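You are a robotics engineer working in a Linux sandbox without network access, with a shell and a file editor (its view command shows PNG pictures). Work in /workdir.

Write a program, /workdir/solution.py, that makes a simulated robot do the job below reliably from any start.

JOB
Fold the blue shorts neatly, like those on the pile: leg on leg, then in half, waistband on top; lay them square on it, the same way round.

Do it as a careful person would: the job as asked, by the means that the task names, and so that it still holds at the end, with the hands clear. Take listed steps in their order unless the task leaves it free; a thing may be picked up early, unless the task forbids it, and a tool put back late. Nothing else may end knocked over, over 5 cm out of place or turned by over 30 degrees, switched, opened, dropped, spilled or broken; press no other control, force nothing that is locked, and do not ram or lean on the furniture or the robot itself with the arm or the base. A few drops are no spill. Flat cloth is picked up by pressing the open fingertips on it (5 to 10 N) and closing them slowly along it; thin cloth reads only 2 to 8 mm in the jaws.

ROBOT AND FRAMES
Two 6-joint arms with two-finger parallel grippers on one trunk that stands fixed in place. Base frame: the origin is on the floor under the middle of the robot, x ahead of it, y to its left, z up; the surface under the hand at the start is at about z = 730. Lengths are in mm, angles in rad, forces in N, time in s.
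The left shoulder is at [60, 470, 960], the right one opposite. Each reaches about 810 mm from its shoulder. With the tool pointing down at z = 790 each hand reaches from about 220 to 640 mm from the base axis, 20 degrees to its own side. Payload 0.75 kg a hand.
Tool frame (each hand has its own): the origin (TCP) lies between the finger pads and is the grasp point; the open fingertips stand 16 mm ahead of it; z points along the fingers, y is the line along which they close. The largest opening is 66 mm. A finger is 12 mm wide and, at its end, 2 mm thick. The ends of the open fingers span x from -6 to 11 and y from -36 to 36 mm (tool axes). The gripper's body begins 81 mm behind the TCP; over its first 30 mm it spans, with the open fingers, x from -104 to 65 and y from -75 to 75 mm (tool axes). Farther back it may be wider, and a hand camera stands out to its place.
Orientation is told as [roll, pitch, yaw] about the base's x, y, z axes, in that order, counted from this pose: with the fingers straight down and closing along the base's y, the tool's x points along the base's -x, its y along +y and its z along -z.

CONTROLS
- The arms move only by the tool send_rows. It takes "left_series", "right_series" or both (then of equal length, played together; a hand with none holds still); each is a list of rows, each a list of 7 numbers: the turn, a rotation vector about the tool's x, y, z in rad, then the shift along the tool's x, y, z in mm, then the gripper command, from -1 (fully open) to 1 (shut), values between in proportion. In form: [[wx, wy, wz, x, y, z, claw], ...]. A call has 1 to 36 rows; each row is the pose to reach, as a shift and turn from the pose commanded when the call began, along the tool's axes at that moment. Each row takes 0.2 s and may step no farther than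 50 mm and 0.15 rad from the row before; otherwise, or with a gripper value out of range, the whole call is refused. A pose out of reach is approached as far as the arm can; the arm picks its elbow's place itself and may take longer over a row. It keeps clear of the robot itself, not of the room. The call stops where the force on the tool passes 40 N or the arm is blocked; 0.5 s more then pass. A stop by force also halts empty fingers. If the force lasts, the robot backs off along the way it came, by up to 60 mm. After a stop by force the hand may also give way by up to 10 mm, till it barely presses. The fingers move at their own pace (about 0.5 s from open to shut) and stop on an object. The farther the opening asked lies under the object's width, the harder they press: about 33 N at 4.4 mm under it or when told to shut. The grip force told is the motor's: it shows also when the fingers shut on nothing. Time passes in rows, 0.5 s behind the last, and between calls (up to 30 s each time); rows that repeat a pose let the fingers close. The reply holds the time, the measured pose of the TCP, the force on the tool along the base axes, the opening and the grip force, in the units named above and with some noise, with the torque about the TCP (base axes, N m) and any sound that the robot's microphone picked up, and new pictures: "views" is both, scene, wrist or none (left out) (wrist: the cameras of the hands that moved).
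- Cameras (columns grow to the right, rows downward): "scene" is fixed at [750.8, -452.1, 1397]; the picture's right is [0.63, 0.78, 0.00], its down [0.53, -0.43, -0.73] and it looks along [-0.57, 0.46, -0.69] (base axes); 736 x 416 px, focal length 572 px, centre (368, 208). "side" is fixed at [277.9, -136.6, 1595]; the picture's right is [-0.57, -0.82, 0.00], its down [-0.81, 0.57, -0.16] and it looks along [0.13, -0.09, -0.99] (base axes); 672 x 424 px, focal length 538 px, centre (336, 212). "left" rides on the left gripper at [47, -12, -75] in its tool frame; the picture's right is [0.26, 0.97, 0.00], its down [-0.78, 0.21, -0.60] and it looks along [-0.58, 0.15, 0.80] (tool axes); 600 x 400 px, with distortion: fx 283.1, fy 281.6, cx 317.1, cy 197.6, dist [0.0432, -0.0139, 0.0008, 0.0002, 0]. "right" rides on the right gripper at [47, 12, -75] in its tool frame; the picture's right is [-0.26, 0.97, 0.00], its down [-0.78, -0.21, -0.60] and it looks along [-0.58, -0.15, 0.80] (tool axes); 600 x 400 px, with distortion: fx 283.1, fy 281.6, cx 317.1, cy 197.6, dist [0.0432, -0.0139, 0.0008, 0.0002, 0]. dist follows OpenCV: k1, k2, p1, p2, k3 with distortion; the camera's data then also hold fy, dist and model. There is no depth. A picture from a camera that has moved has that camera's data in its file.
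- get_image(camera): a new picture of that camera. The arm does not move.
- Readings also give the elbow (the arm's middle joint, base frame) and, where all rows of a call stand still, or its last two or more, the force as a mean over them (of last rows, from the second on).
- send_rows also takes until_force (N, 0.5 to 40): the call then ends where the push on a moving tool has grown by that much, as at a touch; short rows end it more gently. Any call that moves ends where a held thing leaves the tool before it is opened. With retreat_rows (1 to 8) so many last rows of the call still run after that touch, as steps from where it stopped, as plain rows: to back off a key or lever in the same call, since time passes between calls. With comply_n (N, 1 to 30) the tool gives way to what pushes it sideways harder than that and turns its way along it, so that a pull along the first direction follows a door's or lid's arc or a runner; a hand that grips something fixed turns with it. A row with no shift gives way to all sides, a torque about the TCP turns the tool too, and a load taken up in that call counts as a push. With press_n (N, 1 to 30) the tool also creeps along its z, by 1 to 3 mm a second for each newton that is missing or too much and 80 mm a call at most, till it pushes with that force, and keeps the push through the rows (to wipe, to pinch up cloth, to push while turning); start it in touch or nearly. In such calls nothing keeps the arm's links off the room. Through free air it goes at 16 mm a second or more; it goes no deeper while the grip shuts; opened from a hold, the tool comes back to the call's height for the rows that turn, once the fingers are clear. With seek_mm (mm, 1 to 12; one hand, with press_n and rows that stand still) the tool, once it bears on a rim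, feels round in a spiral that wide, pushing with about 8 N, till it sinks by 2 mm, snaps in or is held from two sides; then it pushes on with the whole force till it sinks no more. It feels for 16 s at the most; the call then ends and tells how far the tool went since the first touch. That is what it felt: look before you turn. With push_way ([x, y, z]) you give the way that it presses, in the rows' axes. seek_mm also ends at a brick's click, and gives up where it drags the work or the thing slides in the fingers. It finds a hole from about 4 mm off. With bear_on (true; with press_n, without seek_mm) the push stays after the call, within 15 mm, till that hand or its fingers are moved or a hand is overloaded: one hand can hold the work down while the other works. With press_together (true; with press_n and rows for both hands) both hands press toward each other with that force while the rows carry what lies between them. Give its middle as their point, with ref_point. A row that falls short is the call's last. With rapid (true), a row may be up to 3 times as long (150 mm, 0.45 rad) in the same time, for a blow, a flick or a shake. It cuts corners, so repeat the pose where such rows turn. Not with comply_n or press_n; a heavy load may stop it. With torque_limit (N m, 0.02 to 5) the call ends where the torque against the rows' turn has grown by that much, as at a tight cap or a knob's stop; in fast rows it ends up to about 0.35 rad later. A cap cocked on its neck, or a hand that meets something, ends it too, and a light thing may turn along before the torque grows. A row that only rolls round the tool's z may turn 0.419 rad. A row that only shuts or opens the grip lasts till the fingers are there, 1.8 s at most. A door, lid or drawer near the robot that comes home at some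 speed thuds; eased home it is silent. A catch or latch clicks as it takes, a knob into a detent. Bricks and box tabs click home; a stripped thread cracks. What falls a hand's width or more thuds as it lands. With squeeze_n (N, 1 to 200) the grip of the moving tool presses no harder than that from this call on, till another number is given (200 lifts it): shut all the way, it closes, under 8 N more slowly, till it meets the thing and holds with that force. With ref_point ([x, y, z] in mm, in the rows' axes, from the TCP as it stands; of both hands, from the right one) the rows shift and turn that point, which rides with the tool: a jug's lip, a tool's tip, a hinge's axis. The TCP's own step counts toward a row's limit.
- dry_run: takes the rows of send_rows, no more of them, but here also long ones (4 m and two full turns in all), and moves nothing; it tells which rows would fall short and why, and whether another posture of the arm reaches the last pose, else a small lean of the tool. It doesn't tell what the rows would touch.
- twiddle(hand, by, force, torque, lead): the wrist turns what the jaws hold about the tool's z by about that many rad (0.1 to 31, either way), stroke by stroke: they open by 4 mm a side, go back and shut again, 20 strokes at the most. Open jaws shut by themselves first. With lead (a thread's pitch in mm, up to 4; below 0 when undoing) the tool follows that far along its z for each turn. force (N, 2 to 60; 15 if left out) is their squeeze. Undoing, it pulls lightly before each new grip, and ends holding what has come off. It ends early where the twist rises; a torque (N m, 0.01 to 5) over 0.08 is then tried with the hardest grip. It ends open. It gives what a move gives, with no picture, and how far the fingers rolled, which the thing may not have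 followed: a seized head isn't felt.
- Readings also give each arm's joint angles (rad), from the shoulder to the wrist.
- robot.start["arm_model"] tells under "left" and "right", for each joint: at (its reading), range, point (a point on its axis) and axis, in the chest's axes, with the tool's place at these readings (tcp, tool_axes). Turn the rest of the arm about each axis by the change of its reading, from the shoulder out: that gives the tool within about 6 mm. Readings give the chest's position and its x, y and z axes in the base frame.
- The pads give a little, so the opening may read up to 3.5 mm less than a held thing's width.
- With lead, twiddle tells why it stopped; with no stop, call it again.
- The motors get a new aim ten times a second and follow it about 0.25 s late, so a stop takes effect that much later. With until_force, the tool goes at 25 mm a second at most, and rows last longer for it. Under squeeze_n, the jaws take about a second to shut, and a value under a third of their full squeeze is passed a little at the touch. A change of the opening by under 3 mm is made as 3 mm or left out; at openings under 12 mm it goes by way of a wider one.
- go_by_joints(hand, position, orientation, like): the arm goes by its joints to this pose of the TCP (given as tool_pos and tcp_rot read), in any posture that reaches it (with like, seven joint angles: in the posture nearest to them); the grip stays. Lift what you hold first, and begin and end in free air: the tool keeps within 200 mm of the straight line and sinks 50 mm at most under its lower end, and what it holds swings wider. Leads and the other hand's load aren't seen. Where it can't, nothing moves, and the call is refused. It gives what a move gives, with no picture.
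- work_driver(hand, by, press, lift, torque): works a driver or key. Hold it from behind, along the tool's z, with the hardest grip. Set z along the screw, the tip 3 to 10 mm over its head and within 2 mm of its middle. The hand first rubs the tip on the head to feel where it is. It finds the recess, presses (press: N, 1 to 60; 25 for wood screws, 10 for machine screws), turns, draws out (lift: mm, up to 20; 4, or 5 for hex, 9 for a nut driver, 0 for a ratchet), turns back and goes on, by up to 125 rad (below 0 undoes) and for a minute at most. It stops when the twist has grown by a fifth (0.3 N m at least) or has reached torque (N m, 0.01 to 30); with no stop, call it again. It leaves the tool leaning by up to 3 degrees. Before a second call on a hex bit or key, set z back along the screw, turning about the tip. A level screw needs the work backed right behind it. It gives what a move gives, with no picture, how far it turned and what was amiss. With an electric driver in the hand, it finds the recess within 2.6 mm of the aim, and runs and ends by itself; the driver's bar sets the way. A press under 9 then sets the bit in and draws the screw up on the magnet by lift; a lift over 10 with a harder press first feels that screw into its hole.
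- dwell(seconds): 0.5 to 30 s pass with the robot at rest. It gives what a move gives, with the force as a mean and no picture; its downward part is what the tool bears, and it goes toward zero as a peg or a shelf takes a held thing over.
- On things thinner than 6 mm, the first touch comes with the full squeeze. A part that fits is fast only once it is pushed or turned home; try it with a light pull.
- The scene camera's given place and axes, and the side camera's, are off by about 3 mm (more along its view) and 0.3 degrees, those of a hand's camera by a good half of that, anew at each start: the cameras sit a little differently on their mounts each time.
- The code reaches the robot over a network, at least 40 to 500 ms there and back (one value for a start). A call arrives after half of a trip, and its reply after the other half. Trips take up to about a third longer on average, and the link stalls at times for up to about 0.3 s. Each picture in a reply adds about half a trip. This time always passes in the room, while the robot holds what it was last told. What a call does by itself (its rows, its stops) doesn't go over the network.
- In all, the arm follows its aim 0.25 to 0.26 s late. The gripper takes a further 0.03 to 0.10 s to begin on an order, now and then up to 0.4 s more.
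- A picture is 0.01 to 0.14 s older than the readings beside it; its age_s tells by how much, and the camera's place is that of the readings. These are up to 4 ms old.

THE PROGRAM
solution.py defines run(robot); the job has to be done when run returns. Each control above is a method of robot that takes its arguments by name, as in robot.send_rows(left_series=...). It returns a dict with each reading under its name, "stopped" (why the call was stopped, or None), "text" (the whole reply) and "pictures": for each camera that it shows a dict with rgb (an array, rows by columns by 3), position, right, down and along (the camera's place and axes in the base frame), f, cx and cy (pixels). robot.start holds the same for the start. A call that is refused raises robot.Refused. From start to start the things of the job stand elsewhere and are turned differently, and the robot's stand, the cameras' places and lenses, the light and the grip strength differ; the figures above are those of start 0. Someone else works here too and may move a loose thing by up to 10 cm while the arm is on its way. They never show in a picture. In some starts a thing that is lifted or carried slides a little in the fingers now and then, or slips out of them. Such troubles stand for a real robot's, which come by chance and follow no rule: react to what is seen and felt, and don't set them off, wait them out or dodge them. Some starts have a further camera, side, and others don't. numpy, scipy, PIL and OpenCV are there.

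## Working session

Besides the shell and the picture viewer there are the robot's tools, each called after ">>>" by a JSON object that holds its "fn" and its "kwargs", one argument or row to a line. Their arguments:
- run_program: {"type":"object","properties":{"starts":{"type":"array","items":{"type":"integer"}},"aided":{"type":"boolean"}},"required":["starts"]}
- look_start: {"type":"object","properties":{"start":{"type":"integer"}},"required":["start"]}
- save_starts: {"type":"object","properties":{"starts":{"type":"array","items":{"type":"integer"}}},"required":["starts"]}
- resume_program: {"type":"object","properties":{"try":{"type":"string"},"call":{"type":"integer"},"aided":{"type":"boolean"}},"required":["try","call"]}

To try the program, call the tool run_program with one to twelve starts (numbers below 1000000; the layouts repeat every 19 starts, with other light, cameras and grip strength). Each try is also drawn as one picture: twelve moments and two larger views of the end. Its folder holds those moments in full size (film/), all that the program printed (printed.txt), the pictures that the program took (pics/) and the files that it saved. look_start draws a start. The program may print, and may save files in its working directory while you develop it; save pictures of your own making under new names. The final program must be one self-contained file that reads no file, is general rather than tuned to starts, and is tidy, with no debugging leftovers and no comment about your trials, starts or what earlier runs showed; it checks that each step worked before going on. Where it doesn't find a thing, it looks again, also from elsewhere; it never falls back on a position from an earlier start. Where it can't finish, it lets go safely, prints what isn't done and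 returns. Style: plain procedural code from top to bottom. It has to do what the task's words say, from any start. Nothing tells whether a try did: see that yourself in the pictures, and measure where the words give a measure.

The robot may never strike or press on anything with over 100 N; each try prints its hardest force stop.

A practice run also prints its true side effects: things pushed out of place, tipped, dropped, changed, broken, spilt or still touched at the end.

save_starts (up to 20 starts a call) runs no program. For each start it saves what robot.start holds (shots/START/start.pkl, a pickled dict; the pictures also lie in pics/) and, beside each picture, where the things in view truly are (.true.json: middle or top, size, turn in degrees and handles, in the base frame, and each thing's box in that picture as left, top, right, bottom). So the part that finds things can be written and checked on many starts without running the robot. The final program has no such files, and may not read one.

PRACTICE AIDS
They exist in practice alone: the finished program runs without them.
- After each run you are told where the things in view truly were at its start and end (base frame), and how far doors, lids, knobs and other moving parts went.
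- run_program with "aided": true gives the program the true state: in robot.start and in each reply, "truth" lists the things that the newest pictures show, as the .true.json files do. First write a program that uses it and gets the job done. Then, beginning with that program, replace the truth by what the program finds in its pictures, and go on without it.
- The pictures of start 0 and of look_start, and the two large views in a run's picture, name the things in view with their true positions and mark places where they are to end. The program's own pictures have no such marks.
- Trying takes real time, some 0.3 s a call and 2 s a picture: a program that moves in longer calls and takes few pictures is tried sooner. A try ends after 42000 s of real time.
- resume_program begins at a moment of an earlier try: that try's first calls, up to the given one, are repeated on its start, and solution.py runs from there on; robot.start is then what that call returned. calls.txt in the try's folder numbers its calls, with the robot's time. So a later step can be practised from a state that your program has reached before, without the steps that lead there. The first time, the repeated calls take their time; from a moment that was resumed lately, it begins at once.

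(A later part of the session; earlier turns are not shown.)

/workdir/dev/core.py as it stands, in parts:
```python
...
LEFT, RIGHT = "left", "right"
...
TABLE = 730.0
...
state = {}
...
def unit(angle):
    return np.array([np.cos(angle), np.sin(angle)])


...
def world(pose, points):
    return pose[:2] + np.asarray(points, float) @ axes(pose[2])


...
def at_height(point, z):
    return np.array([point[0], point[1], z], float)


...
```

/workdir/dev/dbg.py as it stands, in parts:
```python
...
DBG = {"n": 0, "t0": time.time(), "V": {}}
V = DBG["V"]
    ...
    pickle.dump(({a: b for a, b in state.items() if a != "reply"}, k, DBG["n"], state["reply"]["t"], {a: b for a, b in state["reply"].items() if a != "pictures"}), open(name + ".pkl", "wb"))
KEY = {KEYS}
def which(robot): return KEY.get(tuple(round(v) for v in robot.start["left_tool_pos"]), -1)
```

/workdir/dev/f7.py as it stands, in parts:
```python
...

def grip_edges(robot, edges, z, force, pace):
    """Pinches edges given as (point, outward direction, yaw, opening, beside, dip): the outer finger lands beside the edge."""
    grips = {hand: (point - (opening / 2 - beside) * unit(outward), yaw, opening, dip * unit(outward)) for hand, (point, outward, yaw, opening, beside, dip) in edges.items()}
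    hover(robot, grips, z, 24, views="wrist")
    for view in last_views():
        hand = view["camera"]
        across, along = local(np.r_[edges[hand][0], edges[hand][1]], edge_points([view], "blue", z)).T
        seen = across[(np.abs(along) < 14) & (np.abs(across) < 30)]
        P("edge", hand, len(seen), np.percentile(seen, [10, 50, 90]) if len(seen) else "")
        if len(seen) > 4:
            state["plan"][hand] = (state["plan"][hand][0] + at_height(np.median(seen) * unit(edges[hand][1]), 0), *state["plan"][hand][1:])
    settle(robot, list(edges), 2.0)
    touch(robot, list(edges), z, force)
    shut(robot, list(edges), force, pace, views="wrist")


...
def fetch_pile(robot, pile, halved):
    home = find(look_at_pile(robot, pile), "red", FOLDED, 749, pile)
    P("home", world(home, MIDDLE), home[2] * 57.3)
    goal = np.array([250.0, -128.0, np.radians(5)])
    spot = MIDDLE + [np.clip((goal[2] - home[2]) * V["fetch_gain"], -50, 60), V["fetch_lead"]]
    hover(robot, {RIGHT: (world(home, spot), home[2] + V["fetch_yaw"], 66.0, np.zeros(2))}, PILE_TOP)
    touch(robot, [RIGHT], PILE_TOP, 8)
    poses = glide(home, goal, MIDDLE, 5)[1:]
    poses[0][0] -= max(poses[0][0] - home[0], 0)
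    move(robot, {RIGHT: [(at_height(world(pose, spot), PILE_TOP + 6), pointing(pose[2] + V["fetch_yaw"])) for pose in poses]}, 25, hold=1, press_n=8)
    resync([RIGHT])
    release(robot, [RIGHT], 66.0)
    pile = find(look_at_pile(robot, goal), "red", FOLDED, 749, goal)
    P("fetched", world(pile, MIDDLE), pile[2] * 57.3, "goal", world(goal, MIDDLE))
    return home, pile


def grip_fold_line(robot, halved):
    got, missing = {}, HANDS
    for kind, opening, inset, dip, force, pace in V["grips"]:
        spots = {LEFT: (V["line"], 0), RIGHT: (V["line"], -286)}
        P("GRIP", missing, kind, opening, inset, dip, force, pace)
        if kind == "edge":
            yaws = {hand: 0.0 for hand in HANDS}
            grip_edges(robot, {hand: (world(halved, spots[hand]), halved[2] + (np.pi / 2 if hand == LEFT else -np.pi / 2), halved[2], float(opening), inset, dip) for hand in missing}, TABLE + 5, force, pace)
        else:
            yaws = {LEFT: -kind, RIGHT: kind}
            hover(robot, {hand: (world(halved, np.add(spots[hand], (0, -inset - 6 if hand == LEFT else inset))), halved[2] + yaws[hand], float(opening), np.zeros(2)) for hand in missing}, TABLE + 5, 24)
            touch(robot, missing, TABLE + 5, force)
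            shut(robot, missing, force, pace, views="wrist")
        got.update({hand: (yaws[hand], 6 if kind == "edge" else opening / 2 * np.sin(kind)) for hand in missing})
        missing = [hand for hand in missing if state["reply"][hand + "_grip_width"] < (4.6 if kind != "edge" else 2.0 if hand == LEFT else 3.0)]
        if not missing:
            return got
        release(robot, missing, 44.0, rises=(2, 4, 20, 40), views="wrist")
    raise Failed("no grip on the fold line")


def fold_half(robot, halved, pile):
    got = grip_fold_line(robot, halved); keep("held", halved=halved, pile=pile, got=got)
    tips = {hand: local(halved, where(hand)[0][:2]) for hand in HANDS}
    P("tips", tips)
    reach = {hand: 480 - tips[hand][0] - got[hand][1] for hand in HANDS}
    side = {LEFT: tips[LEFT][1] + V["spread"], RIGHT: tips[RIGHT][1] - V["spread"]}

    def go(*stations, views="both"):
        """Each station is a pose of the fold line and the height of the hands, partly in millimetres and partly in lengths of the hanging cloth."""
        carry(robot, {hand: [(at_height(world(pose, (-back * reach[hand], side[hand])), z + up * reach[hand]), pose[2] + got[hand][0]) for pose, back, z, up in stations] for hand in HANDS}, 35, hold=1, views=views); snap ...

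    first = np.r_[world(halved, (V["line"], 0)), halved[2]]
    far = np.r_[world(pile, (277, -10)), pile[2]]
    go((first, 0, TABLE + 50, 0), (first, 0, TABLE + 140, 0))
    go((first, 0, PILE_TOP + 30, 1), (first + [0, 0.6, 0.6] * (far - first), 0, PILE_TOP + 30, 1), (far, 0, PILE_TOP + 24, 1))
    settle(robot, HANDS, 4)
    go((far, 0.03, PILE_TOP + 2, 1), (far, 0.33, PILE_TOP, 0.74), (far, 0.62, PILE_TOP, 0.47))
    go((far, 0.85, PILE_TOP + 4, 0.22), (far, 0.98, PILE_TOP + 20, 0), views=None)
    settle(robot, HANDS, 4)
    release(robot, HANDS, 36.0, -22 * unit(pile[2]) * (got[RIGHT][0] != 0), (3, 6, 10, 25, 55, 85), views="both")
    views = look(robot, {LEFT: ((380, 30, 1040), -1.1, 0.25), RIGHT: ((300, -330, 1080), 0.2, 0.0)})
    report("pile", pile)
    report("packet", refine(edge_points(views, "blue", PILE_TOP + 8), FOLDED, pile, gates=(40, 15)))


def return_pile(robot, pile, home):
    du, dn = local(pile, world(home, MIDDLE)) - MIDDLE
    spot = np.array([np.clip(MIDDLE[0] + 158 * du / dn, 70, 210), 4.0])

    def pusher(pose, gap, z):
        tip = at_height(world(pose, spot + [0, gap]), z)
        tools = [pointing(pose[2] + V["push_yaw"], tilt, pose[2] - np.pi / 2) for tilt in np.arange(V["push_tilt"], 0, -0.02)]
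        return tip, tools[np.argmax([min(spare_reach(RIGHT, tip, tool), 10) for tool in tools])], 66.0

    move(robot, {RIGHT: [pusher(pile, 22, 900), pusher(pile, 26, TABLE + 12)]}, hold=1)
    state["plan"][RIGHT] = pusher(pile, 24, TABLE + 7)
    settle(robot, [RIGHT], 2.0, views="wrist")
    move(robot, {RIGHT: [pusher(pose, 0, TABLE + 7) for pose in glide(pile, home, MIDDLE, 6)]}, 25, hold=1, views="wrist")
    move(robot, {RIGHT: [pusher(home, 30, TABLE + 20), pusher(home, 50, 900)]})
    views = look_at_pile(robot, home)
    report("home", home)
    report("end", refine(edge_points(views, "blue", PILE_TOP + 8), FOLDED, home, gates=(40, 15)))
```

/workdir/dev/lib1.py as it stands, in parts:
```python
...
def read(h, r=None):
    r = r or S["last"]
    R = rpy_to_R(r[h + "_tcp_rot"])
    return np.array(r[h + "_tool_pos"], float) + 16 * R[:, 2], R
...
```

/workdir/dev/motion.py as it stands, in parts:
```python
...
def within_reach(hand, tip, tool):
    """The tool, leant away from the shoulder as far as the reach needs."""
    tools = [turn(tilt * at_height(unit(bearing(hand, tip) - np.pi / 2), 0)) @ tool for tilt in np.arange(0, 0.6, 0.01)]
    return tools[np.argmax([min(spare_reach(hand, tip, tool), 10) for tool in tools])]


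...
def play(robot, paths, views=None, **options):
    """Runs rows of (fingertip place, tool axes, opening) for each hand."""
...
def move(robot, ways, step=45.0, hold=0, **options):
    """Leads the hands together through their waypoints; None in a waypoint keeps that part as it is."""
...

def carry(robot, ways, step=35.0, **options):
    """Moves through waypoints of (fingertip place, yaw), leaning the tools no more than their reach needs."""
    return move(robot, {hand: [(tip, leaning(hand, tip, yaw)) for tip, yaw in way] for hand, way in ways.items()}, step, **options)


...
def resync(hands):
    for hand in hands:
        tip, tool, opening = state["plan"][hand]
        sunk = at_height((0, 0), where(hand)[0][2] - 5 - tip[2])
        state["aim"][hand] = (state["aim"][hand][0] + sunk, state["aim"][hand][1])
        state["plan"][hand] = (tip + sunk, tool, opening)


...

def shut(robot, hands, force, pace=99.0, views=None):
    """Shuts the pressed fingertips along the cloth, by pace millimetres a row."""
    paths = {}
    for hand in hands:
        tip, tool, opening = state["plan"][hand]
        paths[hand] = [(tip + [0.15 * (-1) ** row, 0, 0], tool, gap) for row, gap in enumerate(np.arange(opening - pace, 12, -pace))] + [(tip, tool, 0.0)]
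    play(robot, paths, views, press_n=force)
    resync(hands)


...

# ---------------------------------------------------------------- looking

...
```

```bash
cd /workdir; python - <<'E'
s=open('dev/motion.py').read()
a=s.index('def shut('); b=s.index('# ---------------------------------------------------------------- looking')
s=s[:a]+'''def shut(robot, shifts, force, pace=99.0, views=None):
    """Shuts the pressed fingertips along the cloth, by pace millimetres a row, while each hand moves by its shift."""
    paths = {}
    for hand, shift in shifts.items():
        tip, tool, opening = state["plan"][hand]
        gaps = [*np.arange(opening - pace, 12, -pace), 0.0]
        paths[hand] = [(tip + at_height(shift * min((opening - gap + pace / 2) / opening, 1) + 0.15 * (-1) ** row, 0), tool, gap) for row, gap in enumerate(gaps)]
    play(robot, paths, views, press_n=force)
    resync(shifts)


def release(robot, hands, opening=30.0, sweep=(0.0, 0.0), rises=(2, 4, 6, 20, 50, 85), views=None):
    """Opens the fingers while they rise and sweep aside."""
    paths = {hand: [] for hand in hands}
    for hand in hands:
        start, tool, gap = state["plan"][hand]
        for row, up in enumerate(rises, 1):
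            tip = start + at_height(np.array(sweep) * min(row / (len(rises) - 3), 1), up)
            paths[hand].append((tip, within_reach(hand, tip, tool), max(gap + (opening - gap) * min(row / 3, 1), 14)))
    play(robot, paths, views=views)


'''+s[b:]
s=s.replace('''def carry(robot''','''def retarget(hand, shift):
    """Shifts the place where the hand is meant to stand; settle then takes it there."""
    state["plan"][hand] = (state["plan"][hand][0] + shift, *state["plan"][hand][1:])
    state["trim"][hand] = (state["trim"][hand][0] - shift, state["trim"][hand][1])


def carry(robot''')
open('dev/motion.py','w').write(s)
s=open('dev/f7.py').read()
s=s.replace('''state["plan"][hand] = (state["plan"][hand][0] + at_height(np.median(seen) * unit(edges[hand][1]), 0), *state["plan"][hand][1:])''','''retarget(hand, at_height(np.median(seen) * unit(edges[hand][1]), 0))''')
s=s.replace("def grip_edges(robot, edges, z, force, pace):","def grip_edges(robot, edges, z, force, pace, follow=0.0):")
s=s.replace('''shut(robot, list(edges), force, pace, views="wrist")''','''shut(robot, {hand: -follow * edge[3] * unit(edge[1]) for hand, edge in edges.items()}, force, pace, views="wrist")''')
s=s.replace('''for hand in missing}, TABLE + 5, force, pace)''','''for hand in missing}, TABLE + 5, force, pace, 0.45)''')
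s=s.replace('''shut(robot, missing, force, pace, views="wrist")''','''shut(robot, {hand: np.zeros(2) for hand in missing}, force, pace, views="wrist")''')
s=s.replace('''    move(robot, {RIGHT: [pusher(pile, 22, 900), pusher(pile, 26, TABLE + 12)]}, hold=1)
    state["plan"][RIGHT] = pusher(pile, 24, TABLE + 7)
''','''    move(robot, {RIGHT: [pusher(pile, 30, 900), pusher(pile, 30, TABLE + 9)]}, hold=1)
''').replace("world(pile, (277, -10))","world(pile, (277, -3))")
open('dev/f7.py','w').write(s)
s=open('dev/dbg.py').read()
s=s.replace('''KEY = {KEYS}''','''    if time.time() - DBG["t0"] > V.get("limit", 11000): raise SystemError("time guard")
KEY = {KEYS}''')
open('dev/dbg.py','w').write(s)
s=open('dev/e13.py').read()
s=s.replace('''        return_pile(robot, pile, home)
    except Failed as why:''','''        return_pile(robot, pile, home)
    except (Failed, SystemError) as why:''')
open('dev/e13.py','w').write(s)
E
python dev/build.py dev/core.py dev/motion.py dev/dbg.py dev/f7.py dev/e13.py; for k in 0 4 3 15 8 14; do python dev/mock.py $k | grep -v close; done; python dev/mock.py 3 >/dev/null; cut -c1-190 /tmp/log.txt | grep -v "  T " | sed -n 18,70p; python -m pyflakes solution.py 2>&1 | head
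```

```text
0 ok 128 50 []
4 ok 125 50 []
3 ok 128 50 []
15 ok 130 50 []
8 ok 124 49 []
14 ok 127 50 []
[11] hover<grip_edges<fold_over t=33.1 real=0 | l [376 168 761] d=[0 0 5] tilt=3 roll=2.5 Fz=9 w=34.0/0 | r [ 282 -268  761] d=[0 0 5] tilt=3 roll=-2.5 Fz=9 w=34.0/0
[12] settle<grip_edges<fold_over t=34.4 real=0 | l [376 168 758] d=[0 0 2] tilt=3 roll=2.5 Fz=9 w=34.0/0 | r [ 282 -268  758] d=[0 0 2] tilt=3 roll=-2.5 Fz=9 w=34.0/0
[13] touch<grip_edges<fold_over t=36.5 real=0 | l [376 168 740] d=[0 0 2] tilt=3 roll=2.5 Fz=9 w=34.0/0 | r [ 282 -268  740] d=[0 0 2] tilt=3 roll=-2.5 Fz=9 w=34.0/0
[14] shut<grip_edges<fold_over t=37.6 real=0 | l [376 168 740] d=[0 0 2] tilt=3 roll=2.5 Fz=9 w=6/0 | r [ 282 -268  740] d=[0 0 2] tilt=3 roll=-2.5 Fz=9 w=6/0
KEEP gripped after call 14
[15] go<fold_over t=41.1 real=0 | r [ 272 -261 1011] d=[0 0 5] tilt=0 roll=0.0 Fz=9 w=6/0 | l [312 183 911] d=[0 0 5] tilt=0 roll=0.0 Fz=9 w=6/0
[17] go<fold_over t=44.8 real=0 | r [ 577 -255  861] d=[0 0 5] tilt=0 roll=0.0 Fz=9 w=6/0 | l [484 190 811] d=[0 0 5] tilt=0 roll=0.0 Fz=9 w=6/0
[19] go<fold_over t=46.9 real=0 | r [ 654 -251  750] d=[0 0 5] tilt=13 roll=-12.4 Fz=9 w=6/0 | l [525 188 750] d=[0 0 5] tilt=0 roll=0.0 Fz=9 w=6/0
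[20] release<fold_over t=49.4 real=0 | l [575 189 835] d=[0 0 5] tilt=0 roll=0.0 Fz=9 w=30.0/0 | r [ 704 -249  835] d=[0 0 5] tilt=25 roll=-22.7 Fz=9 w=30.0/0
[21] hand_shots<<lambda><fold_over t=52.3 real=0 | l [ 400  280 1025] d=[0 0 5] tilt=6 roll=2.7 Fz=9 w=66.0/0 | r [ 400 -280 1025] d=[0 0 5] tilt=6 roll=-2.7 Fz=9 w=66.0/0
SEEN halved (array([ 381.3, -279.9,   91.5]), 'corners', [[542.0, 177.0], [-92.0, 194.0], [15.0, -289.0], [409.0, -300.0]])
KEEP halved after call 21
[22] hover<slide<turn_halved t=56.8 real=0 | l [446 112 762] d=[0 0 5] tilt=0 roll=-0.0 Fz=9 w=50.0/0 | r [ 529 -181  762] d=[0 0 5] tilt=nan roll=-0.0 Fz=9 w=50.0/0
[23] touch<slide<turn_halved t=58.9 real=0 | l [446 112 746] d=[0 0 5] tilt=0 roll=-0.0 Fz=9 w=50.0/0 | r [ 529 -181  746] d=[0 0 5] tilt=nan roll=-0.0 Fz=9 w=50.0/0
[24] slide<turn_halved t=63.4 real=0 | l [622 176 746] d=[0 0 5] tilt=14 roll=-0.0 Fz=9 w=50.0/0 | r [319  99 746] d=[0 0 5] tilt=11 roll=0.0 Fz=9 w=50.0/0
[25] release<slide<turn_halved t=65.5 real=0 | l [622 176 831] d=[0 0 5] tilt=14 roll=-0.0 Fz=9 w=50.0/0 | r [319  99 831] d=[0 0 5] tilt=11 roll=0.0 Fz=9 w=50.0/0
[26] hand_shots<<lambda><turn_halve t=68.4 real=0 | l [ 380  330 1025] d=[0 0 5] tilt=6 roll=1.1 Fz=9 w=66.0/0 | r [ 380 -120 1025] d=[0 0 5] tilt=11 roll=-0.8 Fz=9 w=66.0/0
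SEEN turned back (array([228., 250.,   0.]), 'corners', [[-38.0, 7.0], [-38.0, -627.0], [442.0, -507.0], [442.0, -113.0]])
KEEP back after call 26
[27] hand_shots<<lambda><look_at_pi t=72.1 real=0 | r [ 290 -607 1085] d=[0 0 5] tilt=0 roll=0.0 Fz=9 w=66.0/0
home [ 404. -567.] -1.0000736613927508
[28] hover<fetch_pile t=75.8 real=0 | r [ 423 -487  785] d=[0 0 5] tilt=0 roll=0.0 Fz=9 w=66.0/0
[29] touch<fetch_pile t=77.9 real=0 | r [ 423 -487  773] d=[0 0 5] tilt=0 roll=0.0 Fz=9 w=66.0/0
[30] fetch_pile t=81.4 real=0 | r [ 413 -193  773] d=[0 0 5] tilt=0 roll=0.0 Fz=9 w=66.0/0
[31] release<fetch_pile t=83.5 real=0 | r [ 413 -193  858] d=[0 0 5] tilt=0 roll=0.0 Fz=9 w=66.0/0
[32] hand_shots<<lambda><look_at_pi t=87.2 real=0 | r [ 290 -314 1085] d=[0 0 5] tilt=0 roll=0.0 Fz=9 w=66.0/0
fetched [ 402.3 -273.8] 5.000368306963754 goal [ 402.3 -273.8]
KEEP fetched after call 32
GRIP ('left', 'right') edge 56 10 4 9 8
[33] hover<grip_edges<grip_fold_lin t=90.9 real=0 | l [428 232 764] d=[0 0 5] tilt=4 roll=-4.1 Fz=9 w=56.0/0 | r [428 -18 764] d=[0 0 5] tilt=4 roll=4.1 Fz=9 w=56.0/0
[34] touch<grip_edges<grip_fold_lin t=93.0 real=0 | l [428 232 746] d=[0 0 5] tilt=4 roll=-4.1 Fz=9 w=56.0/0 | r [428 -18 746] d=[0 0 5] tilt=4 roll=4.1 Fz=9 w=56.0/0
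[35] shut<grip_edges<grip_fold_line t=95.1 real=0 | l [428 207 746] d=[0 0 5] tilt=4 roll=-4.1 Fz=9 w=6/0 | r [428   7 746] d=[0 0 5] tilt=4 roll=4.1 Fz=9 w=6/0
KEEP held after call 35
tips {'left': array([199.9, -43.4]), 'right': array([ 199.8, -242.9])}
[36] go<fold_half t=97.2 real=0 | l [428 210 875] d=[0 0 5] tilt=0 roll=-0.0 Fz=9 w=6/0 | r [428   4 875] d=[0 0 5] tilt=6 roll=5.0 Fz=9 w=6/0
[38] go<fold_half t=102.3 real=0 | l [ 530 -147 1065] d=[0 0 5] tilt=74 roll=-46.7 Fz=9 w=6/0 | r [ 548 -352 1065] d=[0 0 5] tilt=1 roll=0.2 Fz=9 w=6/0
[40] go<fold_half t=105.2 real=0 | l [ 360 -162  896] d=[0 0 5] tilt=34 roll=-29.9 Fz=9 w=6/0 | r [ 378 -367  896] d=[0 0 5] tilt=nan roll=0.0 Fz=9 w=6/0
[42] go<fold_half t=107.3 real=0 | l [ 262 -170  787] d=[0 0 5] tilt=23 roll=-22.3 Fz=9 w=6/0 | r [ 280 -375  787] d=[0 0 5] tilt=nan roll=0.0 Fz=9 w=6/0
[44] release<fold_half t=109.4 real=0 | l [ 262 -170  872] d=[0 0 5] tilt=24 roll=-22.8 Fz=9 w=36.0/0 | r [ 280 -375  872] d=[0 0 5] tilt=nan roll=0.0 Fz=9 w=36.0/0
[45] hand_shots<<lambda><fold_half t=112.5 real=0 | l [ 380   30 1045] d=[0 0 5] tilt=14 roll=2.2 Fz=9 w=66.0/0 | r [ 300 -330 1085] d=[0 0 5] tilt=0 roll=0.0 Fz=9 w=66.0/0
SEEN pile (array([ 250., -128.,    5.]), 'corners', [[-26.0, 389.0], [-81.0, -243.0], [407.0, -165.0], [441.0, 227.0]])
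SEEN packet (array([ 250., -128.,    5.]), 'corners', [[-26.0, 389.0], [-81.0, -243.0], [407.0, -165.0], [441.0, 227.0]])
KEEP laid after call 45
[46] return_pile t=116.6 real=0 | r [398 -81 744] d=[0 0 5] tilt=25 roll=0.0 Fz=9 w=66.0/0
[47] settle<return_pile t=117.9 real=0 | r [398 -81 744] d=[0 0 5] tilt=25 roll=0.0 Fz=9 w=66.0/0
[48] return_pile t=122.4 real=0 | r [ 420 -405  742] d=[0 0 5] tilt=28 roll=0.0 Fz=9 w=66.0/0
[49] return_pile t=124.3 real=0 | r [ 421 -355  905] d=[0 0 5] tilt=28 roll=0.0 Fz=9 w=66.0/0
[50] hand_shots<<lambda><look_at_pi t=128.0 real=0 | r [ 290 -607 1085] d=[0 0 5] tilt=0 roll=0.0 Fz=9 w=66.0/0
SEEN home (array([ 267.8, -406.1,   -1. ]), 'corners', [[-89.0, 662.0], [-78.0, 28.0], [400.0, 156.0], [393.0, 550.0]])
SEEN end (array([ 267.8, -406.1,   -1. ]), 'corners', [[-89.0, 662.0], [-78.0, 28.0], [400.0, 156.0], [393.0, 550.0]])
python3.13: No module named pyflakes
```

```bash
cd /workdir; sed -i 's/np.array(\[250.0, -128.0, np.radians(5)\])/np.array([248.0, -104.0, np.radians(5)])/' dev/f7.py; python dev/build.py dev/core.py dev/motion.py dev/dbg.py dev/f7.py dev/e13.py; for k in 0 3 14; do python dev/mock.py $k | grep -v close; done
```

```text
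0 ok 129 50 []
3 ok 128 50 []
14 ok 128 50 []
```

>>> {"fn": "run_program", "kwargs": {
  "starts": [0,4,3,15,8,14],
  "aided": true
}}

```text
start 0: the program ran to its end; ended at 28 s after 11 calls; force stops 0; side effects: wash shorts is still touched; picture: runs/021_start0/film.png
truly, at the start (base frame, mm): blue shorts middle [478.0, -110.0, 733.0], its own corners (two of the hem, then the upper outer ends) [[240.0, 207.0, 736.0], [240.0, -427.0, 736.0], [720.0, -308.0, 737.0], [719.0, 85.0, 740.0]], the middle of its top edge [720.0, -110.0, 732.0], 100% lying open; folded red shorts middle [492.0, -614.0, 754.0], turned -86.0 degrees; folded grey shorts middle [485.0, -614.0, 738.0], turned -89.0 degrees
truly, at the end (base frame, mm): blue shorts middle [557.0, -53.0, 732.0], its own corners (two of the hem, then the upper outer ends) [[234.0, 179.0, 734.0], [449.0, -421.0, 734.0], [834.0, -174.0, 735.0], [723.0, 203.0, 739.0]], the middle of its top edge [779.0, 17.0, 732.0], 98% lying open; short hedge middle [665.0, 445.0, 746.0], turned -88.0 degrees; short hedge middle [561.0, 442.0, 746.0], turned -88.0 degrees; short hedge middle [613.0, 452.0, 746.0], turned -91.0 degrees; folded grey shorts middle [485.0, -614.0, 738.0], turned -89.0 degrees; short hedge middle [509.0, 450.0, 746.0], turned -88.0 degrees; folded red shorts middle [492.0, -614.0, 754.0], turned -86.0 degrees; short hedge middle [457.0, 440.0, 746.0], turned -93.0 degrees; short hedge middle [405.0, 445.0, 746.0], turned -92.0 degrees; maze card middle [824.0, 500.0, 837.0], turned -90.0 degrees

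start 4: the program ran to its end; ended at 116 s after 51 calls; force stops 1, the hardest at 40 N; side effects: wash pile is still touched; picture: runs/021_start4/film.png
truly, at the start (base frame, mm): blue shorts middle [428.0, 40.0, 733.0], its own corners (two of the hem, then the upper outer ends) [[190.0, 357.0, 736.0], [190.0, -277.0, 736.0], [670.0, -158.0, 737.0], [669.0, 235.0, 740.0]], the middle of its top edge [670.0, 40.0, 732.0], 100% lying open; folded red shorts middle [373.0, -480.0, 754.0], turned -88.0 degrees; folded grey shorts middle [366.0, -481.0, 738.0], turned -90.0 degrees
truly, at the end (base frame, mm): blue shorts middle [466.0, 111.0, 735.0], its own corners (two of the hem, then the upper outer ends) [[238.0, -64.0, 743.0], [248.0, -82.0, 733.0], [693.0, 44.0, 735.0], [712.0, 80.0, 746.0]], the middle of its top edge [697.0, 237.0, 731.0], 52% lying open; folded red shorts middle [373.0, -480.0, 754.0], turned -88.0 degrees; folded grey shorts middle [366.0, -481.0, 738.0], turned -90.0 degrees; washing basket middle [735.0, -520.0, 767.0], turned -87.0 degrees; short hedge middle [407.0, 590.0, 746.0], turned -93.0 degrees; short hedge middle [355.0, 595.0, 746.0], turned -92.0 degrees; short hedge middle [459.0, 600.0, 746.0], turned -88.0 degrees; short hedge middle [511.0, 592.0, 746.0], turned -88.0 degrees; short hedge middle [563.0, 602.0, 746.0], turned -91.0 degrees

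start 3: the program ran to its end; ended at 153 s after 86 calls; force stops 0; side effects: none; picture: runs/021_start3/film.png
truly, at the start (base frame, mm): blue shorts middle [428.0, -60.0, 733.0], its own corners (two of the hem, then the upper outer ends) [[190.0, 257.0, 736.0], [190.0, -377.0, 736.0], [670.0, -258.0, 737.0], [669.0, 135.0, 740.0]], the middle of its top edge [670.0, -60.0, 732.0], 100% lying open; folded red shorts middle [404.0, -567.0, 754.0], turned -91.0 degrees
truly, at the end (base frame, mm): blue shorts middle [381.0, -537.0, 771.0], its own corners (two of the hem, then the upper outer ends) [[417.0, -683.0, 763.0], [436.0, -708.0, 764.0], [564.0, -596.0, 768.0], [561.0, -563.0, 782.0]], the middle of its top edge [543.0, -400.0, 764.0], 33% lying open; folded red shorts middle [414.0, -567.0, 754.0], turned -88.0 degrees; folded grey shorts middle [406.0, -569.0, 738.0], turned -91.0 degrees

start 15: the program ran to its end; ended at 27 s after 11 calls; force stops 0; side effects: wash shorts is still touched; picture: runs/021_start15/film.png
truly, at the start (base frame, mm): blue shorts middle [428.0, -110.0, 733.0], its own corners (two of the hem, then the upper outer ends) [[190.0, 207.0, 736.0], [190.0, -427.0, 736.0], [670.0, -308.0, 737.0], [669.0, 85.0, 740.0]], the middle of its top edge [670.0, -110.0, 732.0], 100% lying open; folded red shorts middle [398.0, -656.0, 754.0], turned -91.0 degrees; folded grey shorts middle [389.0, -656.0, 738.0], turned -93.0 degrees
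truly, at the end (base frame, mm): blue shorts middle [559.0, -37.0, 732.0], its own corners (two of the hem, then the upper outer ends) [[213.0, 164.0, 735.0], [491.0, -415.0, 734.0], [845.0, -134.0, 735.0], [702.0, 232.0, 740.0]], the middle of its top edge [774.0, 52.0, 732.0], 99% lying open; short hedge middle [615.0, 445.0, 746.0], turned -88.0 degrees; short hedge middle [563.0, 452.0, 746.0], turned -91.0 degrees; short hedge middle [511.0, 442.0, 746.0], turned -88.0 degrees; short hedge middle [459.0, 450.0, 746.0], turned -88.0 degrees; maze card middle [774.0, 500.0, 837.0], turned -90.0 degrees; short hedge middle [407.0, 440.0, 746.0], turned -93.0 degrees; folded grey shorts middle [389.0, -656.0, 738.0], turned -93.0 degrees; short hedge middle [355.0, 445.0, 746.0], turned -92.0 degrees; folded red shorts middle [398.0, -656.0, 754.0], turned -91.0 degrees

start 8: the program ran to its end; ended at 114 s after 61 calls; force stops 1, the hardest at 40 N; side effects: wash pile is still touched; picture: runs/021_start8/film.png
truly, at the start (base frame, mm): blue shorts middle [428.0, -10.0, 733.0], its own corners (two of the hem, then the upper outer ends) [[190.0, 307.0, 736.0], [190.0, -327.0, 736.0], [670.0, -208.0, 737.0], [669.0, 185.0, 740.0]], the middle of its top edge [670.0, -10.0, 732.0], 100% lying open; folded red shorts middle [382.0, -509.0, 754.0], turned -86.0 degrees; folded grey shorts middle [375.0, -509.0, 738.0], turned -89.0 degrees
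truly, at the end (base frame, mm): blue shorts middle [469.0, 108.0, 735.0], its own corners (two of the hem, then the upper outer ends) [[233.0, -42.0, 754.0], [233.0, -76.0, 733.0], [710.0, 42.0, 736.0], [707.0, 65.0, 751.0]], the middle of its top edge [708.0, 239.0, 734.0], 53% lying open; folded red shorts middle [382.0, -509.0, 754.0], turned -86.0 degrees; folded grey shorts middle [375.0, -509.0, 738.0], turned -89.0 degrees; short hedge middle [407.0, 540.0, 746.0], turned -93.0 degrees; short hedge middle [355.0, 545.0, 746.0], turned -92.0 degrees; short hedge middle [459.0, 550.0, 746.0], turned -88.0 degrees; washing basket middle [735.0, -570.0, 767.0], turned -87.0 degrees; short hedge middle [511.0, 542.0, 746.0], turned -88.0 degrees; short hedge middle [563.0, 552.0, 746.0], turned -91.0 degrees; short hedge middle [615.0, 545.0, 746.0], turned -88.0 degrees

start 14: the program ran to its end; ended at 30 s after 11 calls; force stops 0; side effects: wash shorts is still touched; picture: runs/021_start14/film.png
truly, at the start (base frame, mm): blue shorts middle [497.0, -59.0, 733.0], its own corners (two of the hem, then the upper outer ends) [[273.0, 268.0, 737.0], [246.0, -365.0, 737.0], [730.0, -268.0, 737.0], [746.0, 125.0, 741.0]], the middle of its top edge [739.0, -69.0, 732.0], 100% lying open; folded red shorts middle [451.0, -621.0, 754.0], turned -98.0 degrees; folded grey shorts middle [445.0, -614.0, 738.0], turned -100.0 degrees
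truly, at the end (base frame, mm): blue shorts middle [570.0, -2.0, 732.0], its own corners (two of the hem, then the upper outer ends) [[261.0, 248.0, 734.0], [454.0, -366.0, 734.0], [843.0, -135.0, 735.0], [747.0, 246.0, 739.0]], the middle of its top edge [796.0, 58.0, 732.0], 98% lying open; short hedge middle [665.0, 445.0, 746.0], turned -88.0 degrees; short hedge middle [613.0, 452.0, 746.0], turned -91.0 degrees; short hedge middle [561.0, 442.0, 746.0], turned -88.0 degrees; short hedge middle [509.0, 450.0, 746.0], turned -88.0 degrees; short hedge middle [457.0, 440.0, 746.0], turned -93.0 degrees; maze card middle [824.0, 500.0, 837.0], turned -90.0 degrees; short hedge middle [405.0, 445.0, 746.0], turned -92.0 degrees; folded grey shorts middle [445.0, -614.0, 738.0], turned -100.0 degrees; folded red shorts middle [451.0, -621.0, 754.0], turned -98.0 degrees
```

```bash
cd /workdir; for k in 0 15 14; do echo == $k; tail -8 runs/021_start$k/log.txt | cut -c1-330; done; for k in 4 8; do echo == $k; grep -v "      T " runs/021_start$k/log.txt | cut -c1-230 | tail -42; done
```

```text
== 0
[8] settle<hover<slide<turn_spread t=21.6 real=122 | l [611  27 758] d=[ 1 -1  4] tilt=40 roll=0.2 Fz=1.9 w=51.1/0 | r [ 379 -297  753] d=[-4  0 -1] tilt=0 roll=0.2 Fz=2.5 w=51.1/0
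[9] settle<hover<slide<turn_spread t=22.8 real=129 | l [611  27 758] d=[ 1 -2  4] tilt=40 roll=0.3 Fz=2.6 w=51.1/0 | r [ 384 -297  753] d=[ 0  0 -1] tilt=0 roll=0.1 Fz=2.2 w=51.1/0
[10] touch<slide<turn_spread t=25.4 real=269 | l [617  20 742] d=[ 8 -9  4] tilt=41 roll=0.1 Fz=6.9 w=48.2/1 | r [ 385 -296  730] d=[ 1  1 -8] tilt=0 roll=0.3 Fz=11.2 w=48.2/1
      T blue shorts [[250, 208, 734], [244, -425, 735], [720, -310, 735], [722, 78, 740]] neck [ 722 -115  732] top 748.0
[11] slide<turn_spread t=28.3 real=523 | l [640 115 740] d=[  32 -131    2] tilt=25 roll=-0.4 Fz=8.5 w=50.4/0 | r [ 541 -254  728] d=[-131 -100  -10] tilt=1 roll=-0.7 Fz=9.0 w=50.4/0
      T blue shorts [[234, 179, 734], [449, -421, 734], [834, -174, 735], [723, 203, 739]] neck [779  17 732] top 747.0
      TEXT left hand out of reach, approached as far as the arm can: row 8 (row 8: joint 2 at its end (1 is at the shoulder); short by 4.0 mm and 0.017 rad)
FAILED a move ended early: out of reach
== 15
[8] settle<hover<slide<turn_spread t=20.5 real=118 | l [587   1 753] d=[-1 -2 -1] tilt=40 roll=0.1 Fz=2.6 w=49.0/0 | r [ 325 -297  754] d=[-2 -3  0] tilt=1 roll=-0.4 Fz=3.3 w=51.0/0
[9] settle<hover<slide<turn_spread t=21.7 real=124 | l [587   1 753] d=[-1 -2 -1] tilt=40 roll=0.0 Fz=1.0 w=49.0/0 | r [ 327 -294  753] d=[ 0  0 -1] tilt=0 roll=-0.0 Fz=1.7 w=51.0/0
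[10] touch<slide<turn_spread t=24.2 real=240 | l [594  -5 735] d=[ 5 -8 -3] tilt=41 roll=-0.0 Fz=5.6 w=49.0/0 | r [ 328 -292  731] d=[ 1  2 -7] tilt=0 roll=0.2 Fz=13.1 w=50.2/0
      T blue shorts [[198, 207, 734], [191, -426, 735], [670, -310, 735], [675, 78, 740]] neck [ 672 -116  732] top 748.0
[11] slide<turn_spread t=27.0 real=469 | l [660 126 732] d=[  10 -128   -6] tilt=29 roll=-0.1 Fz=6.5 w=49.2/0 | r [ 557 -238  731] d=[-115  -88   -7] tilt=0 roll=0.5 Fz=7.0 w=50.2/0
      T blue shorts [[213, 164, 735], [491, -415, 734], [845, -134, 735], [702, 231, 740]] neck [774  52 732] top 748.0
      TEXT left hand out of reach, approached as far as the arm can: row 10 (row 10: joint 2 at its end (1 is at the shoulder); short by 15.0 mm and 0.052 rad)
FAILED a move ended early: out of reach
== 14
[8] settle<hover<slide<turn_spread t=22.3 real=134 | l [638  65 755] d=[-1 -2  1] tilt=40 roll=0.2 Fz=2.7 w=49.0/0 | r [ 380 -237  755] d=[-2 -3  1] tilt=1 roll=-0.6 Fz=2.8 w=50.7/0
[9] settle<hover<slide<turn_spread t=23.6 real=141 | l [638  65 755] d=[-1 -2  1] tilt=40 roll=0.2 Fz=2.9 w=49.0/0 | r [ 382 -234  755] d=[0 0 1] tilt=0 roll=-0.1 Fz=2.4 w=50.7/0
[10] touch<slide<turn_spread t=26.4 real=284 | l [644  60 739] d=[ 6 -7  1] tilt=41 roll=0.2 Fz=5.7 w=49.0/0 | r [ 385 -232  732] d=[ 3  2 -6] tilt=1 roll=0.5 Fz=13.8 w=48.3/1
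      T blue shorts [[281, 268, 735], [249, -363, 736], [730, -269, 736], [750, 120, 740]] neck [740 -74 732] top 748.0
[11] slide<turn_spread t=29.5 real=540 | l [666 157 737] d=[  45 -137   -1] tilt=25 roll=-1.0 Fz=8.5 w=48.5/0 | r [ 536 -197  732] d=[-127  -90   -6] tilt=1 roll=0.5 Fz=8.4 w=50.5/0
      T blue shorts [[261, 248, 734], [454, -366, 734], [843, -135, 735], [747, 246, 739]] neck [796  58 732] top 747.0
      TEXT left hand out of reach, approached as far as the arm can: row 8 (row 8: joint 2 at its end (1 is at the shoulder); short by 8.0 mm and 0.035 rad)
FAILED a move ended early: out of reach
== 4
[17] touch<slide<turn_spread t=42.0 real=824 | l [364 247 732] d=[ 1 -2 -6] tilt=1 roll=0.7 Fz=15.0 w=48.3/1 | r [547 -70 738] d=[6 2 0] tilt=22 roll=8.2 Fz=9.3 w=49.8/0
[18] slide<turn_spread t=47.5 real=1112 | l [ 326 -149  737] d=[ 2  3 -1] tilt=26 roll=-1.3 Fz=3.8 w=48.3/0 | r [ 705 -157  738] d=[6 7 0] tilt=41 roll=0.8 Fz=5.1 w=49.8/0
[19] release<slide<turn_spread t=50.1 real=1208 | l [ 319 -141  786] d=[ -5  10 -31] tilt=23 roll=-1.5 Fz=-4.1 w=51.3/0 | r [ 698 -163  784] d=[ -1   1 -34] tilt=38 roll=0.7 Fz=-4.0 w=49.8/0
[20] hand_shots<look<turn_spread t=53.6 real=1230 | l [ 434  278 1010] d=[ -6  -2 -10] tilt=4 roll=1.4 Fz=-5.0 w=66.1/0 | r [ 449 -280 1007] d=[  9   0 -13] tilt=4 roll=-1.8 Fz=0.8 w=64.6/0
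goal [ 589.6 -277.8   93. ]
SEEN turned (array([ 573.5, -282.3,   88.9]), 'corners', [[5.0, 322.0], [58.0, -324.0], [483.0, -190.0], [479.0, 204.0]])
KEEP turned after call 22
[23] hover<grip_edges<fold_over t=58.4 real=1263 | l [389 179 761] d=[-1  0  5] tilt=3 roll=2.9 Fz=2.4 w=25.8/0 | r [ 277 -244  756] d=[13  4  0] tilt=4 roll=-3.5 Fz=2.4 w=25.8/0
edge right 2 [0.5 0.7 0.8]
edge left 12 [1.9 2.5 3.2]
[24] settle<grip_edges<fold_over t=60.1 real=1271 | l [388 180 758] d=[1 0 2] tilt=4 roll=3.7 Fz=2.3 w=25.8/0 | r [ 265 -249  752] d=[ 1  0 -4] tilt=3 roll=-3.2 Fz=0.5 w=25.8/0
[25] touch<grip_edges<fold_over t=62.2 real=1323 | l [389 179 732] d=[ 2  0 -6] tilt=4 roll=4.1 Fz=15.0 w=25.8/0 | r [ 266 -247  731] d=[ 2  1 -7] tilt=3 roll=-3.5 Fz=16.5 w=25.8/0
[26] shut<grip_edges<fold_over t=64.0 real=1400 | l [390 179 732] d=[ 3 -1 -6] tilt=4 roll=4.2 Fz=11.8 w=7.2/25 | r [ 265 -247  732] d=[ 1  1 -6] tilt=3 roll=-3.2 Fz=9.1 w=4.9/20
KEEP gripped after call 26
[27] go<fold_over t=68.0 real=1621 | r [ 257 -261 1015] d=[-5 -4  3] tilt=1 roll=-0.3 Fz=-4.8 w=1.5/33 | l [311 179 910] d=[-7  0 -3] tilt=0 roll=-0.3 Fz=-2.3 w=6.5/24
SEEN lower half (array([ 376.5, -276.3,   89.4]), 'corners', [[-9.0, 122.0], [66.0, -358.0], [482.0, -194.0], [474.0, 78.0]])
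POSE bottom [ 428.7 -274.2   96.9] rest [[11.0, -142.0], [23.0, 6.0], [-23.0, -6.0], [4.0, -129.0]]
[29] go<fold_over t=73.3 real=1865 | r [ 619 -230  862] d=[-8 -3  2] tilt=9 roll=-8.3 Fz=-1.3 w=1.5/33 | l [486 201 808] d=[-6  1 -2] tilt=1 roll=-0.5 Fz=0.3 w=6.5/24
SEEN lower half (array([ 424.9, -273.9,  100.3]), 'corners', [[-13.0, -197.0], [4.0, -315.0], [444.0, -233.0], [477.0, -138.0]])
POSE bottom [ 427.5 -273.    96.8] rest [[-2.0, -512.0], [23.0, 6.0], [-23.0, -6.0], [4.0, -303.0]]
[31] go<fold_over t=76.5 real=1999 | r [ 698 -214  753] d=[-5  1  8] tilt=31 roll=-28.4 Fz=2.4 w=1.5/34 | l [529 204 745] d=[-6  0 -1] tilt=1 roll=-0.5 Fz=2.3 w=6.5/23
[32] settle<fold_over t=77.8 real=2050 | l [535 204 745] d=[ 0  0 -1] tilt=0 roll=0.0 Fz=1.8 w=6.5/24 | r [ 701 -215  746] d=[-2  0  1] tilt=32 roll=-29.2 Fz=2.9 w=1.5/32
[33] release<fold_over t=79.9 real=2124 | l [532 208 808] d=[ -3   4 -23] tilt=2 roll=-1.1 Fz=-2.7 w=30.4/0 | r [ 694 -221  797] d=[ -9  -6 -34] tilt=29 roll=-26.9 Fz=-2.7 w=30.0/0
[34] hand_shots<look<fold_over t=83.0 real=2143 | l [ 405  277 1014] d=[ 5 -3 -6] tilt=6 roll=2.8 Fz=1.9 w=66.1/0 | r [ 404 -284 1011] d=[ 4 -4 -9] tilt=5 roll=-3.5 Fz=1.6 w=66.1/0
SEEN halved (array([ 409.2, -272.9,   96.6]), 'corners', [[8.0, -311.0], [18.0, -329.0], [456.0, -222.0], [482.0, -182.0]])
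KEEP halved after call 36
[37] hover<slide<turn_halved t=89.3 real=2172 | l [442 126 758] d=[3 3 1] tilt=0 roll=-0.1 Fz=2.5 w=49.0/0 | r [ 547 -169  753] d=[ 0 -8 -4] tilt=1 roll=0.7 Fz=2.4 w=50.9/0
[38] settle<hover<slide<turn_halved t=90.6 real=2182 | l [440 124 756] d=[ 1  1 -1] tilt=0 roll=0.0 Fz=1.3 w=49.0/0 | r [ 549 -163  756] d=[ 2 -1 -1] tilt=0 roll=-0.0 Fz=1.5 w=50.9/0
[39] touch<slide<turn_halved t=93.1 real=2265 | l [441 123 734] d=[ 2 -1 -7] tilt=0 roll=-0.3 Fz=9.2 w=49.0/0 | r [ 551 -160  733] d=[ 3  1 -8] tilt=1 roll=-0.3 Fz=7.8 w=50.2/0
[40] slide<turn_halved t=97.8 real=2480 | l [627 179 736] d=[ 5  3 -5] tilt=14 roll=0.1 Fz=6.9 w=49.0/0 | r [329 100 735] d=[ 9  1 -6] tilt=13 roll=-0.9 Fz=7.1 w=50.2/0
[41] release<slide<turn_halved t=99.9 real=2567 | l [618 182 785] d=[ -4   6 -31] tilt=12 roll=-0.1 Fz=-3.5 w=49.0/0 | r [320  92 783] d=[  1  -7 -32] tilt=10 roll=-0.9 Fz=-4.3 w=50.2/0
[42] hand_shots<look<turn_halved t=102.7 real=2581 | l [ 384  323 1014] d=[ 4 -7 -6] tilt=6 roll=0.9 Fz=1.9 w=63.8/0 | r [ 382 -114 1009] d=[  2   6 -11] tilt=11 roll=-1.4 Fz=0.6 w=64.2/0
SEEN turned back (array([230.9, 242.3,   2. ]), 'corners', [[-4.0, -306.0], [6.0, -325.0], [455.0, -214.0], [475.0, -179.0]])
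KEEP back after call 44
[45] hand_shots<look<look_at_pile<f t=107.7 real=2604 | r [ 286 -518 1081] d=[-4  1  1] tilt=2 roll=0.6 Fz=-2.2 w=64.2/0
home [ 372.2 -478.6] 2.2445944186914737
[48] hover<fetch_pile t=111.7 real=2627 | r [ 384 -476  789] d=[4 2 9] tilt=1 roll=0.6 Fz=3.1 w=64.2/0
[49] settle<hover<fetch_pile t=113.0 real=2632 | r [ 380 -477  781] d=[0 1 1] tilt=0 roll=0.4 Fz=2.6 w=64.2/0
[50] touch<fetch_pile t=115.0 real=2641 | r [ 382 -478  760] d=[ 1  1 -8] tilt=1 roll=0.2 Fz=9.3 w=64.2/0
[51] fetch_pile t=115.9 real=2649 STOP=stopped in row 1 (right hand): the force on the tool passed its limit at 40 N (the readings are from after the stop); the commanded pose is now the measured one | r [ 382 -477  761] d=[ -27 -
      TEXT stops so far: 1, the hardest at 40 N | stopped in row 1 (right hand): the force on the tool passed its limit at 40 N (the readings are from after the stop); the commanded pose is now the measured one
FAILED a move ended early: stopped in row 1 (right hand): the force on the tool passed its limit at 40 N (the readings are from after the stop); the commanded pose is now the measured one
== 8
edge left 62 [1.1 2.1 2.5]
[26] settle<grip_edges<fold_over t=53.6 real=1186 | l [385 176 757] d=[0 1 1] tilt=3 roll=2.5 Fz=2.2 w=35.9/0 | r [ 272 -257  751] d=[ 1 -1 -5] tilt=2 roll=-2.2 Fz=-2.6 w=35.6/0
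[27] touch<grip_edges<fold_over t=55.5 real=1244 | l [386 176 732] d=[ 2  1 -6] tilt=3 roll=2.9 Fz=12.5 w=35.6/0 | r [ 273 -255  732] d=[ 3  1 -6] tilt=3 roll=-2.9 Fz=18.9 w=35.4/0
[28] shut<grip_edges<fold_over t=56.8 real=1295 | l [388 174 733] d=[ 3 -1 -5] tilt=3 roll=2.9 Fz=11.7 w=7.3/33 | r [ 273 -253  732] d=[ 2  2 -6] tilt=3 roll=-2.9 Fz=7.5 w=0.0/24
[29] release<fold_over t=58.4 real=1350 | r [ 267 -260  764] d=[-4 -4 -3] tilt=2 roll=-1.6 Fz=-3.7 w=40.0/0
[30] hover<grip_edges<fold_over t=60.0 real=1396 | r [ 277 -258  763] d=[-2 -2  7] tilt=2 roll=-2.4 Fz=2.4 w=40.0/0
edge right 23 [-4.2 -3.1  1.3]
[31] settle<grip_edges<fold_over t=61.2 real=1431 | r [ 278 -258  757] d=[-3 -3  1] tilt=2 roll=-1.5 Fz=3.3 w=40.0/0
[32] settle<grip_edges<fold_over t=62.2 real=1470 | r [ 283 -255  756] d=[1 1 0] tilt=2 roll=-2.4 Fz=2.9 w=40.0/0
[33] touch<grip_edges<fold_over t=64.1 real=1549 | r [ 285 -254  732] d=[ 3  2 -6] tilt=3 roll=-2.6 Fz=17.7 w=40.0/0
[34] shut<grip_edges<fold_over t=65.2 real=1613 | r [ 287 -252  732] d=[ 5  3 -6] tilt=3 roll=-2.9 Fz=9.5 w=4.1/33
KEEP gripped after call 34
[35] go<fold_over t=68.5 real=1738 | r [ 265 -251 1003] d=[-4  7  2] tilt=1 roll=-0.1 Fz=-3.7 w=2.7/33 | l [310 179 906] d=[-7 -1 -3] tilt=1 roll=-0.6 Fz=-1.5 w=6.5/33
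SEEN lower half (array([ 376.6, -295.6,   90.7]), 'corners', [[25.0, 116.0], [14.0, -322.0], [476.0, -201.0], [493.0, 62.0]])
POSE bottom [ 383.3 -293.1   91.3] rest [[24.0, -194.0], [8.0, 2.0], [-8.0, -2.0], [12.0, -133.0]]
[37] go<fold_over t=72.6 real=1876 | r [ 571 -262  856] d=[-3  4  3] tilt=0 roll=0.1 Fz=-1.0 w=2.7/33 | l [485 172 809] d=[-6 -1  1] tilt=1 roll=-0.6 Fz=-0.1 w=6.8/33
SEEN lower half (array([ 382.4, -289.8,   92.5]), 'corners', [[-2.0, -184.0], [-2.0, -316.0], [465.0, -208.0], [473.0, -120.0]])
POSE bottom [ 383.2 -293.4   91.5] rest [[5.0, -500.0], [7.0, 2.0], [-7.0, -2.0], [-1.0, -308.0]]
[39] go<fold_over t=75.2 real=1987 | r [ 652 -255  753] d=[3 7 8] tilt=12 roll=-11.0 Fz=2.4 w=2.7/33 | l [525 173 746] d=[-6  1  1] tilt=1 roll=-0.9 Fz=2.8 w=6.8/33
[40] settle<fold_over t=76.2 real=2038 | l [531 171 746] d=[1 0 1] tilt=0 roll=0.2 Fz=1.2 w=6.8/33 | r [ 645 -259  737] d=[-4  2 -8] tilt=11 roll=-10.3 Fz=3.5 w=2.7/33
[41] settle<fold_over t=77.3 real=2083 | l [532 171 746] d=[1 0 1] tilt=0 roll=0.2 Fz=1.2 w=6.8/33 | r [ 646 -260  739] d=[-3  1 -6] tilt=11 roll=-10.3 Fz=1.6 w=2.7/33
[42] release<fold_over t=79.6 real=2158 | l [560 177 803] d=[ -5   5 -26] tilt=2 roll=-1.8 Fz=-3.1 w=30.0/0 | r [ 680 -272  802] d=[ -4 -11 -28] tilt=16 roll=-15.5 Fz=-3.6 w=29.7/0
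[43] hand_shots<look<fold_over t=82.2 real=2168 | l [ 403  274 1011] d=[ 3 -6 -9] tilt=5 roll=2.3 Fz=1.8 w=65.9/0 | r [ 403 -288 1018] d=[ 3 -8 -2] tilt=5 roll=-3.0 Fz=1.1 w=65.9/0
SEEN halved (array([ 382.1, -296.7,   92.2]), 'corners', [[-0.0, -288.0], [0.0, -318.0], [473.0, -205.0], [475.0, -183.0]])
KEEP halved after call 45
[46] hover<slide<turn_halved t=87.4 real=2205 | l [448  99 755] d=[ 6  3 -2] tilt=1 roll=0.1 Fz=1.6 w=50.0/0 | r [ 534 -206  761] d=[  6 -10   4] tilt=0 roll=-0.1 Fz=2.3 w=51.0/0
[47] settle<hover<slide<turn_halved t=88.5 real=2213 | l [441  98 749] d=[-1  3 -8] tilt=1 roll=0.7 Fz=-0.4 w=50.0/0 | r [ 528 -200  757] d=[ 0 -4  0] tilt=0 roll=0.4 Fz=1.1 w=51.0/0
[48] settle<hover<slide<turn_halved t=89.5 real=2220 | l [439  97 748] d=[-3  1 -9] tilt=1 roll=0.7 Fz=-2.5 w=50.0/0 | r [ 528 -196  757] d=[-1  0  0] tilt=0 roll=-0.0 Fz=2.1 w=51.0/0
[49] touch<slide<turn_halved t=92.0 real=2305 | l [444  93 735] d=[ 2 -3 -6] tilt=1 roll=-1.3 Fz=8.1 w=50.2/0 | r [ 530 -193  734] d=[ 2  3 -7] tilt=1 roll=-0.6 Fz=8.2 w=48.3/2
[50] slide<turn_halved t=97.0 real=2550 | l [621 171 740] d=[-1 -5 -1] tilt=15 roll=-0.7 Fz=9.3 w=50.0/0 | r [329 101 736] d=[10  2 -5] tilt=12 roll=-0.4 Fz=7.1 w=50.2/0
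[51] release<slide<turn_halved t=99.4 real=2630 | l [611 177 790] d=[-11   1 -30] tilt=12 roll=-0.8 Fz=-3.8 w=50.0/0 | r [317  95 785] d=[ -3  -4 -30] tilt=9 roll=-0.1 Fz=-3.5 w=50.5/0
[52] hand_shots<look<turn_halved t=102.2 real=2645 | l [ 375  320 1010] d=[ -5 -10 -10] tilt=6 roll=-0.0 Fz=0.5 w=65.9/0 | r [ 374 -110 1007] d=[ -6  10 -13] tilt=10 roll=-0.9 Fz=1.8 w=64.0/0
SEEN turned back (array([231.9, 241.3,   0.9]), 'corners', [[-3.0, -283.0], [-4.0, -317.0], [475.0, -207.0], [472.0, -184.0]])
KEEP back after call 54
[55] hand_shots<look<look_at_pile<f t=106.2 real=2678 | r [ 285 -540 1080] d=[-5  7  0] tilt=1 roll=0.4 Fz=-5.5 w=64.0/0
home [ 381. -506.] 4.090265367105961
[58] hover<fetch_pile t=109.4 real=2699 | r [ 387 -462  784] d=[6 4 4] tilt=1 roll=0.1 Fz=3.4 w=64.0/0
[59] settle<hover<fetch_pile t=110.5 real=2702 | r [ 383 -463  781] d=[2 3 1] tilt=0 roll=-0.3 Fz=2.0 w=64.0/0
[60] settle<hover<fetch_pile t=111.6 real=2706 | r [ 379 -467  780] d=[-2 -1  0] tilt=0 roll=0.2 Fz=1.1 w=64.0/0
[61] touch<fetch_pile t=113.5 real=2724 STOP=stopped in row 6 (right hand): the force on the tool passed its limit at 40 N (the readings are from after the stop); the commanded pose is now the measured one | r [ 380 -467  762] d=[
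      TEXT stops so far: 1, the hardest at 40 N | stopped in row 6 (right hand): the force on the tool passed its limit at 40 N (the readings are from after the stop); the commanded pose is now the measured one
FAILED a move ended early: stopped in row 6 (right hand): the force on the tool passed its limit at 40 N (the readings are from after the stop); the commanded pose is now the measured one
```

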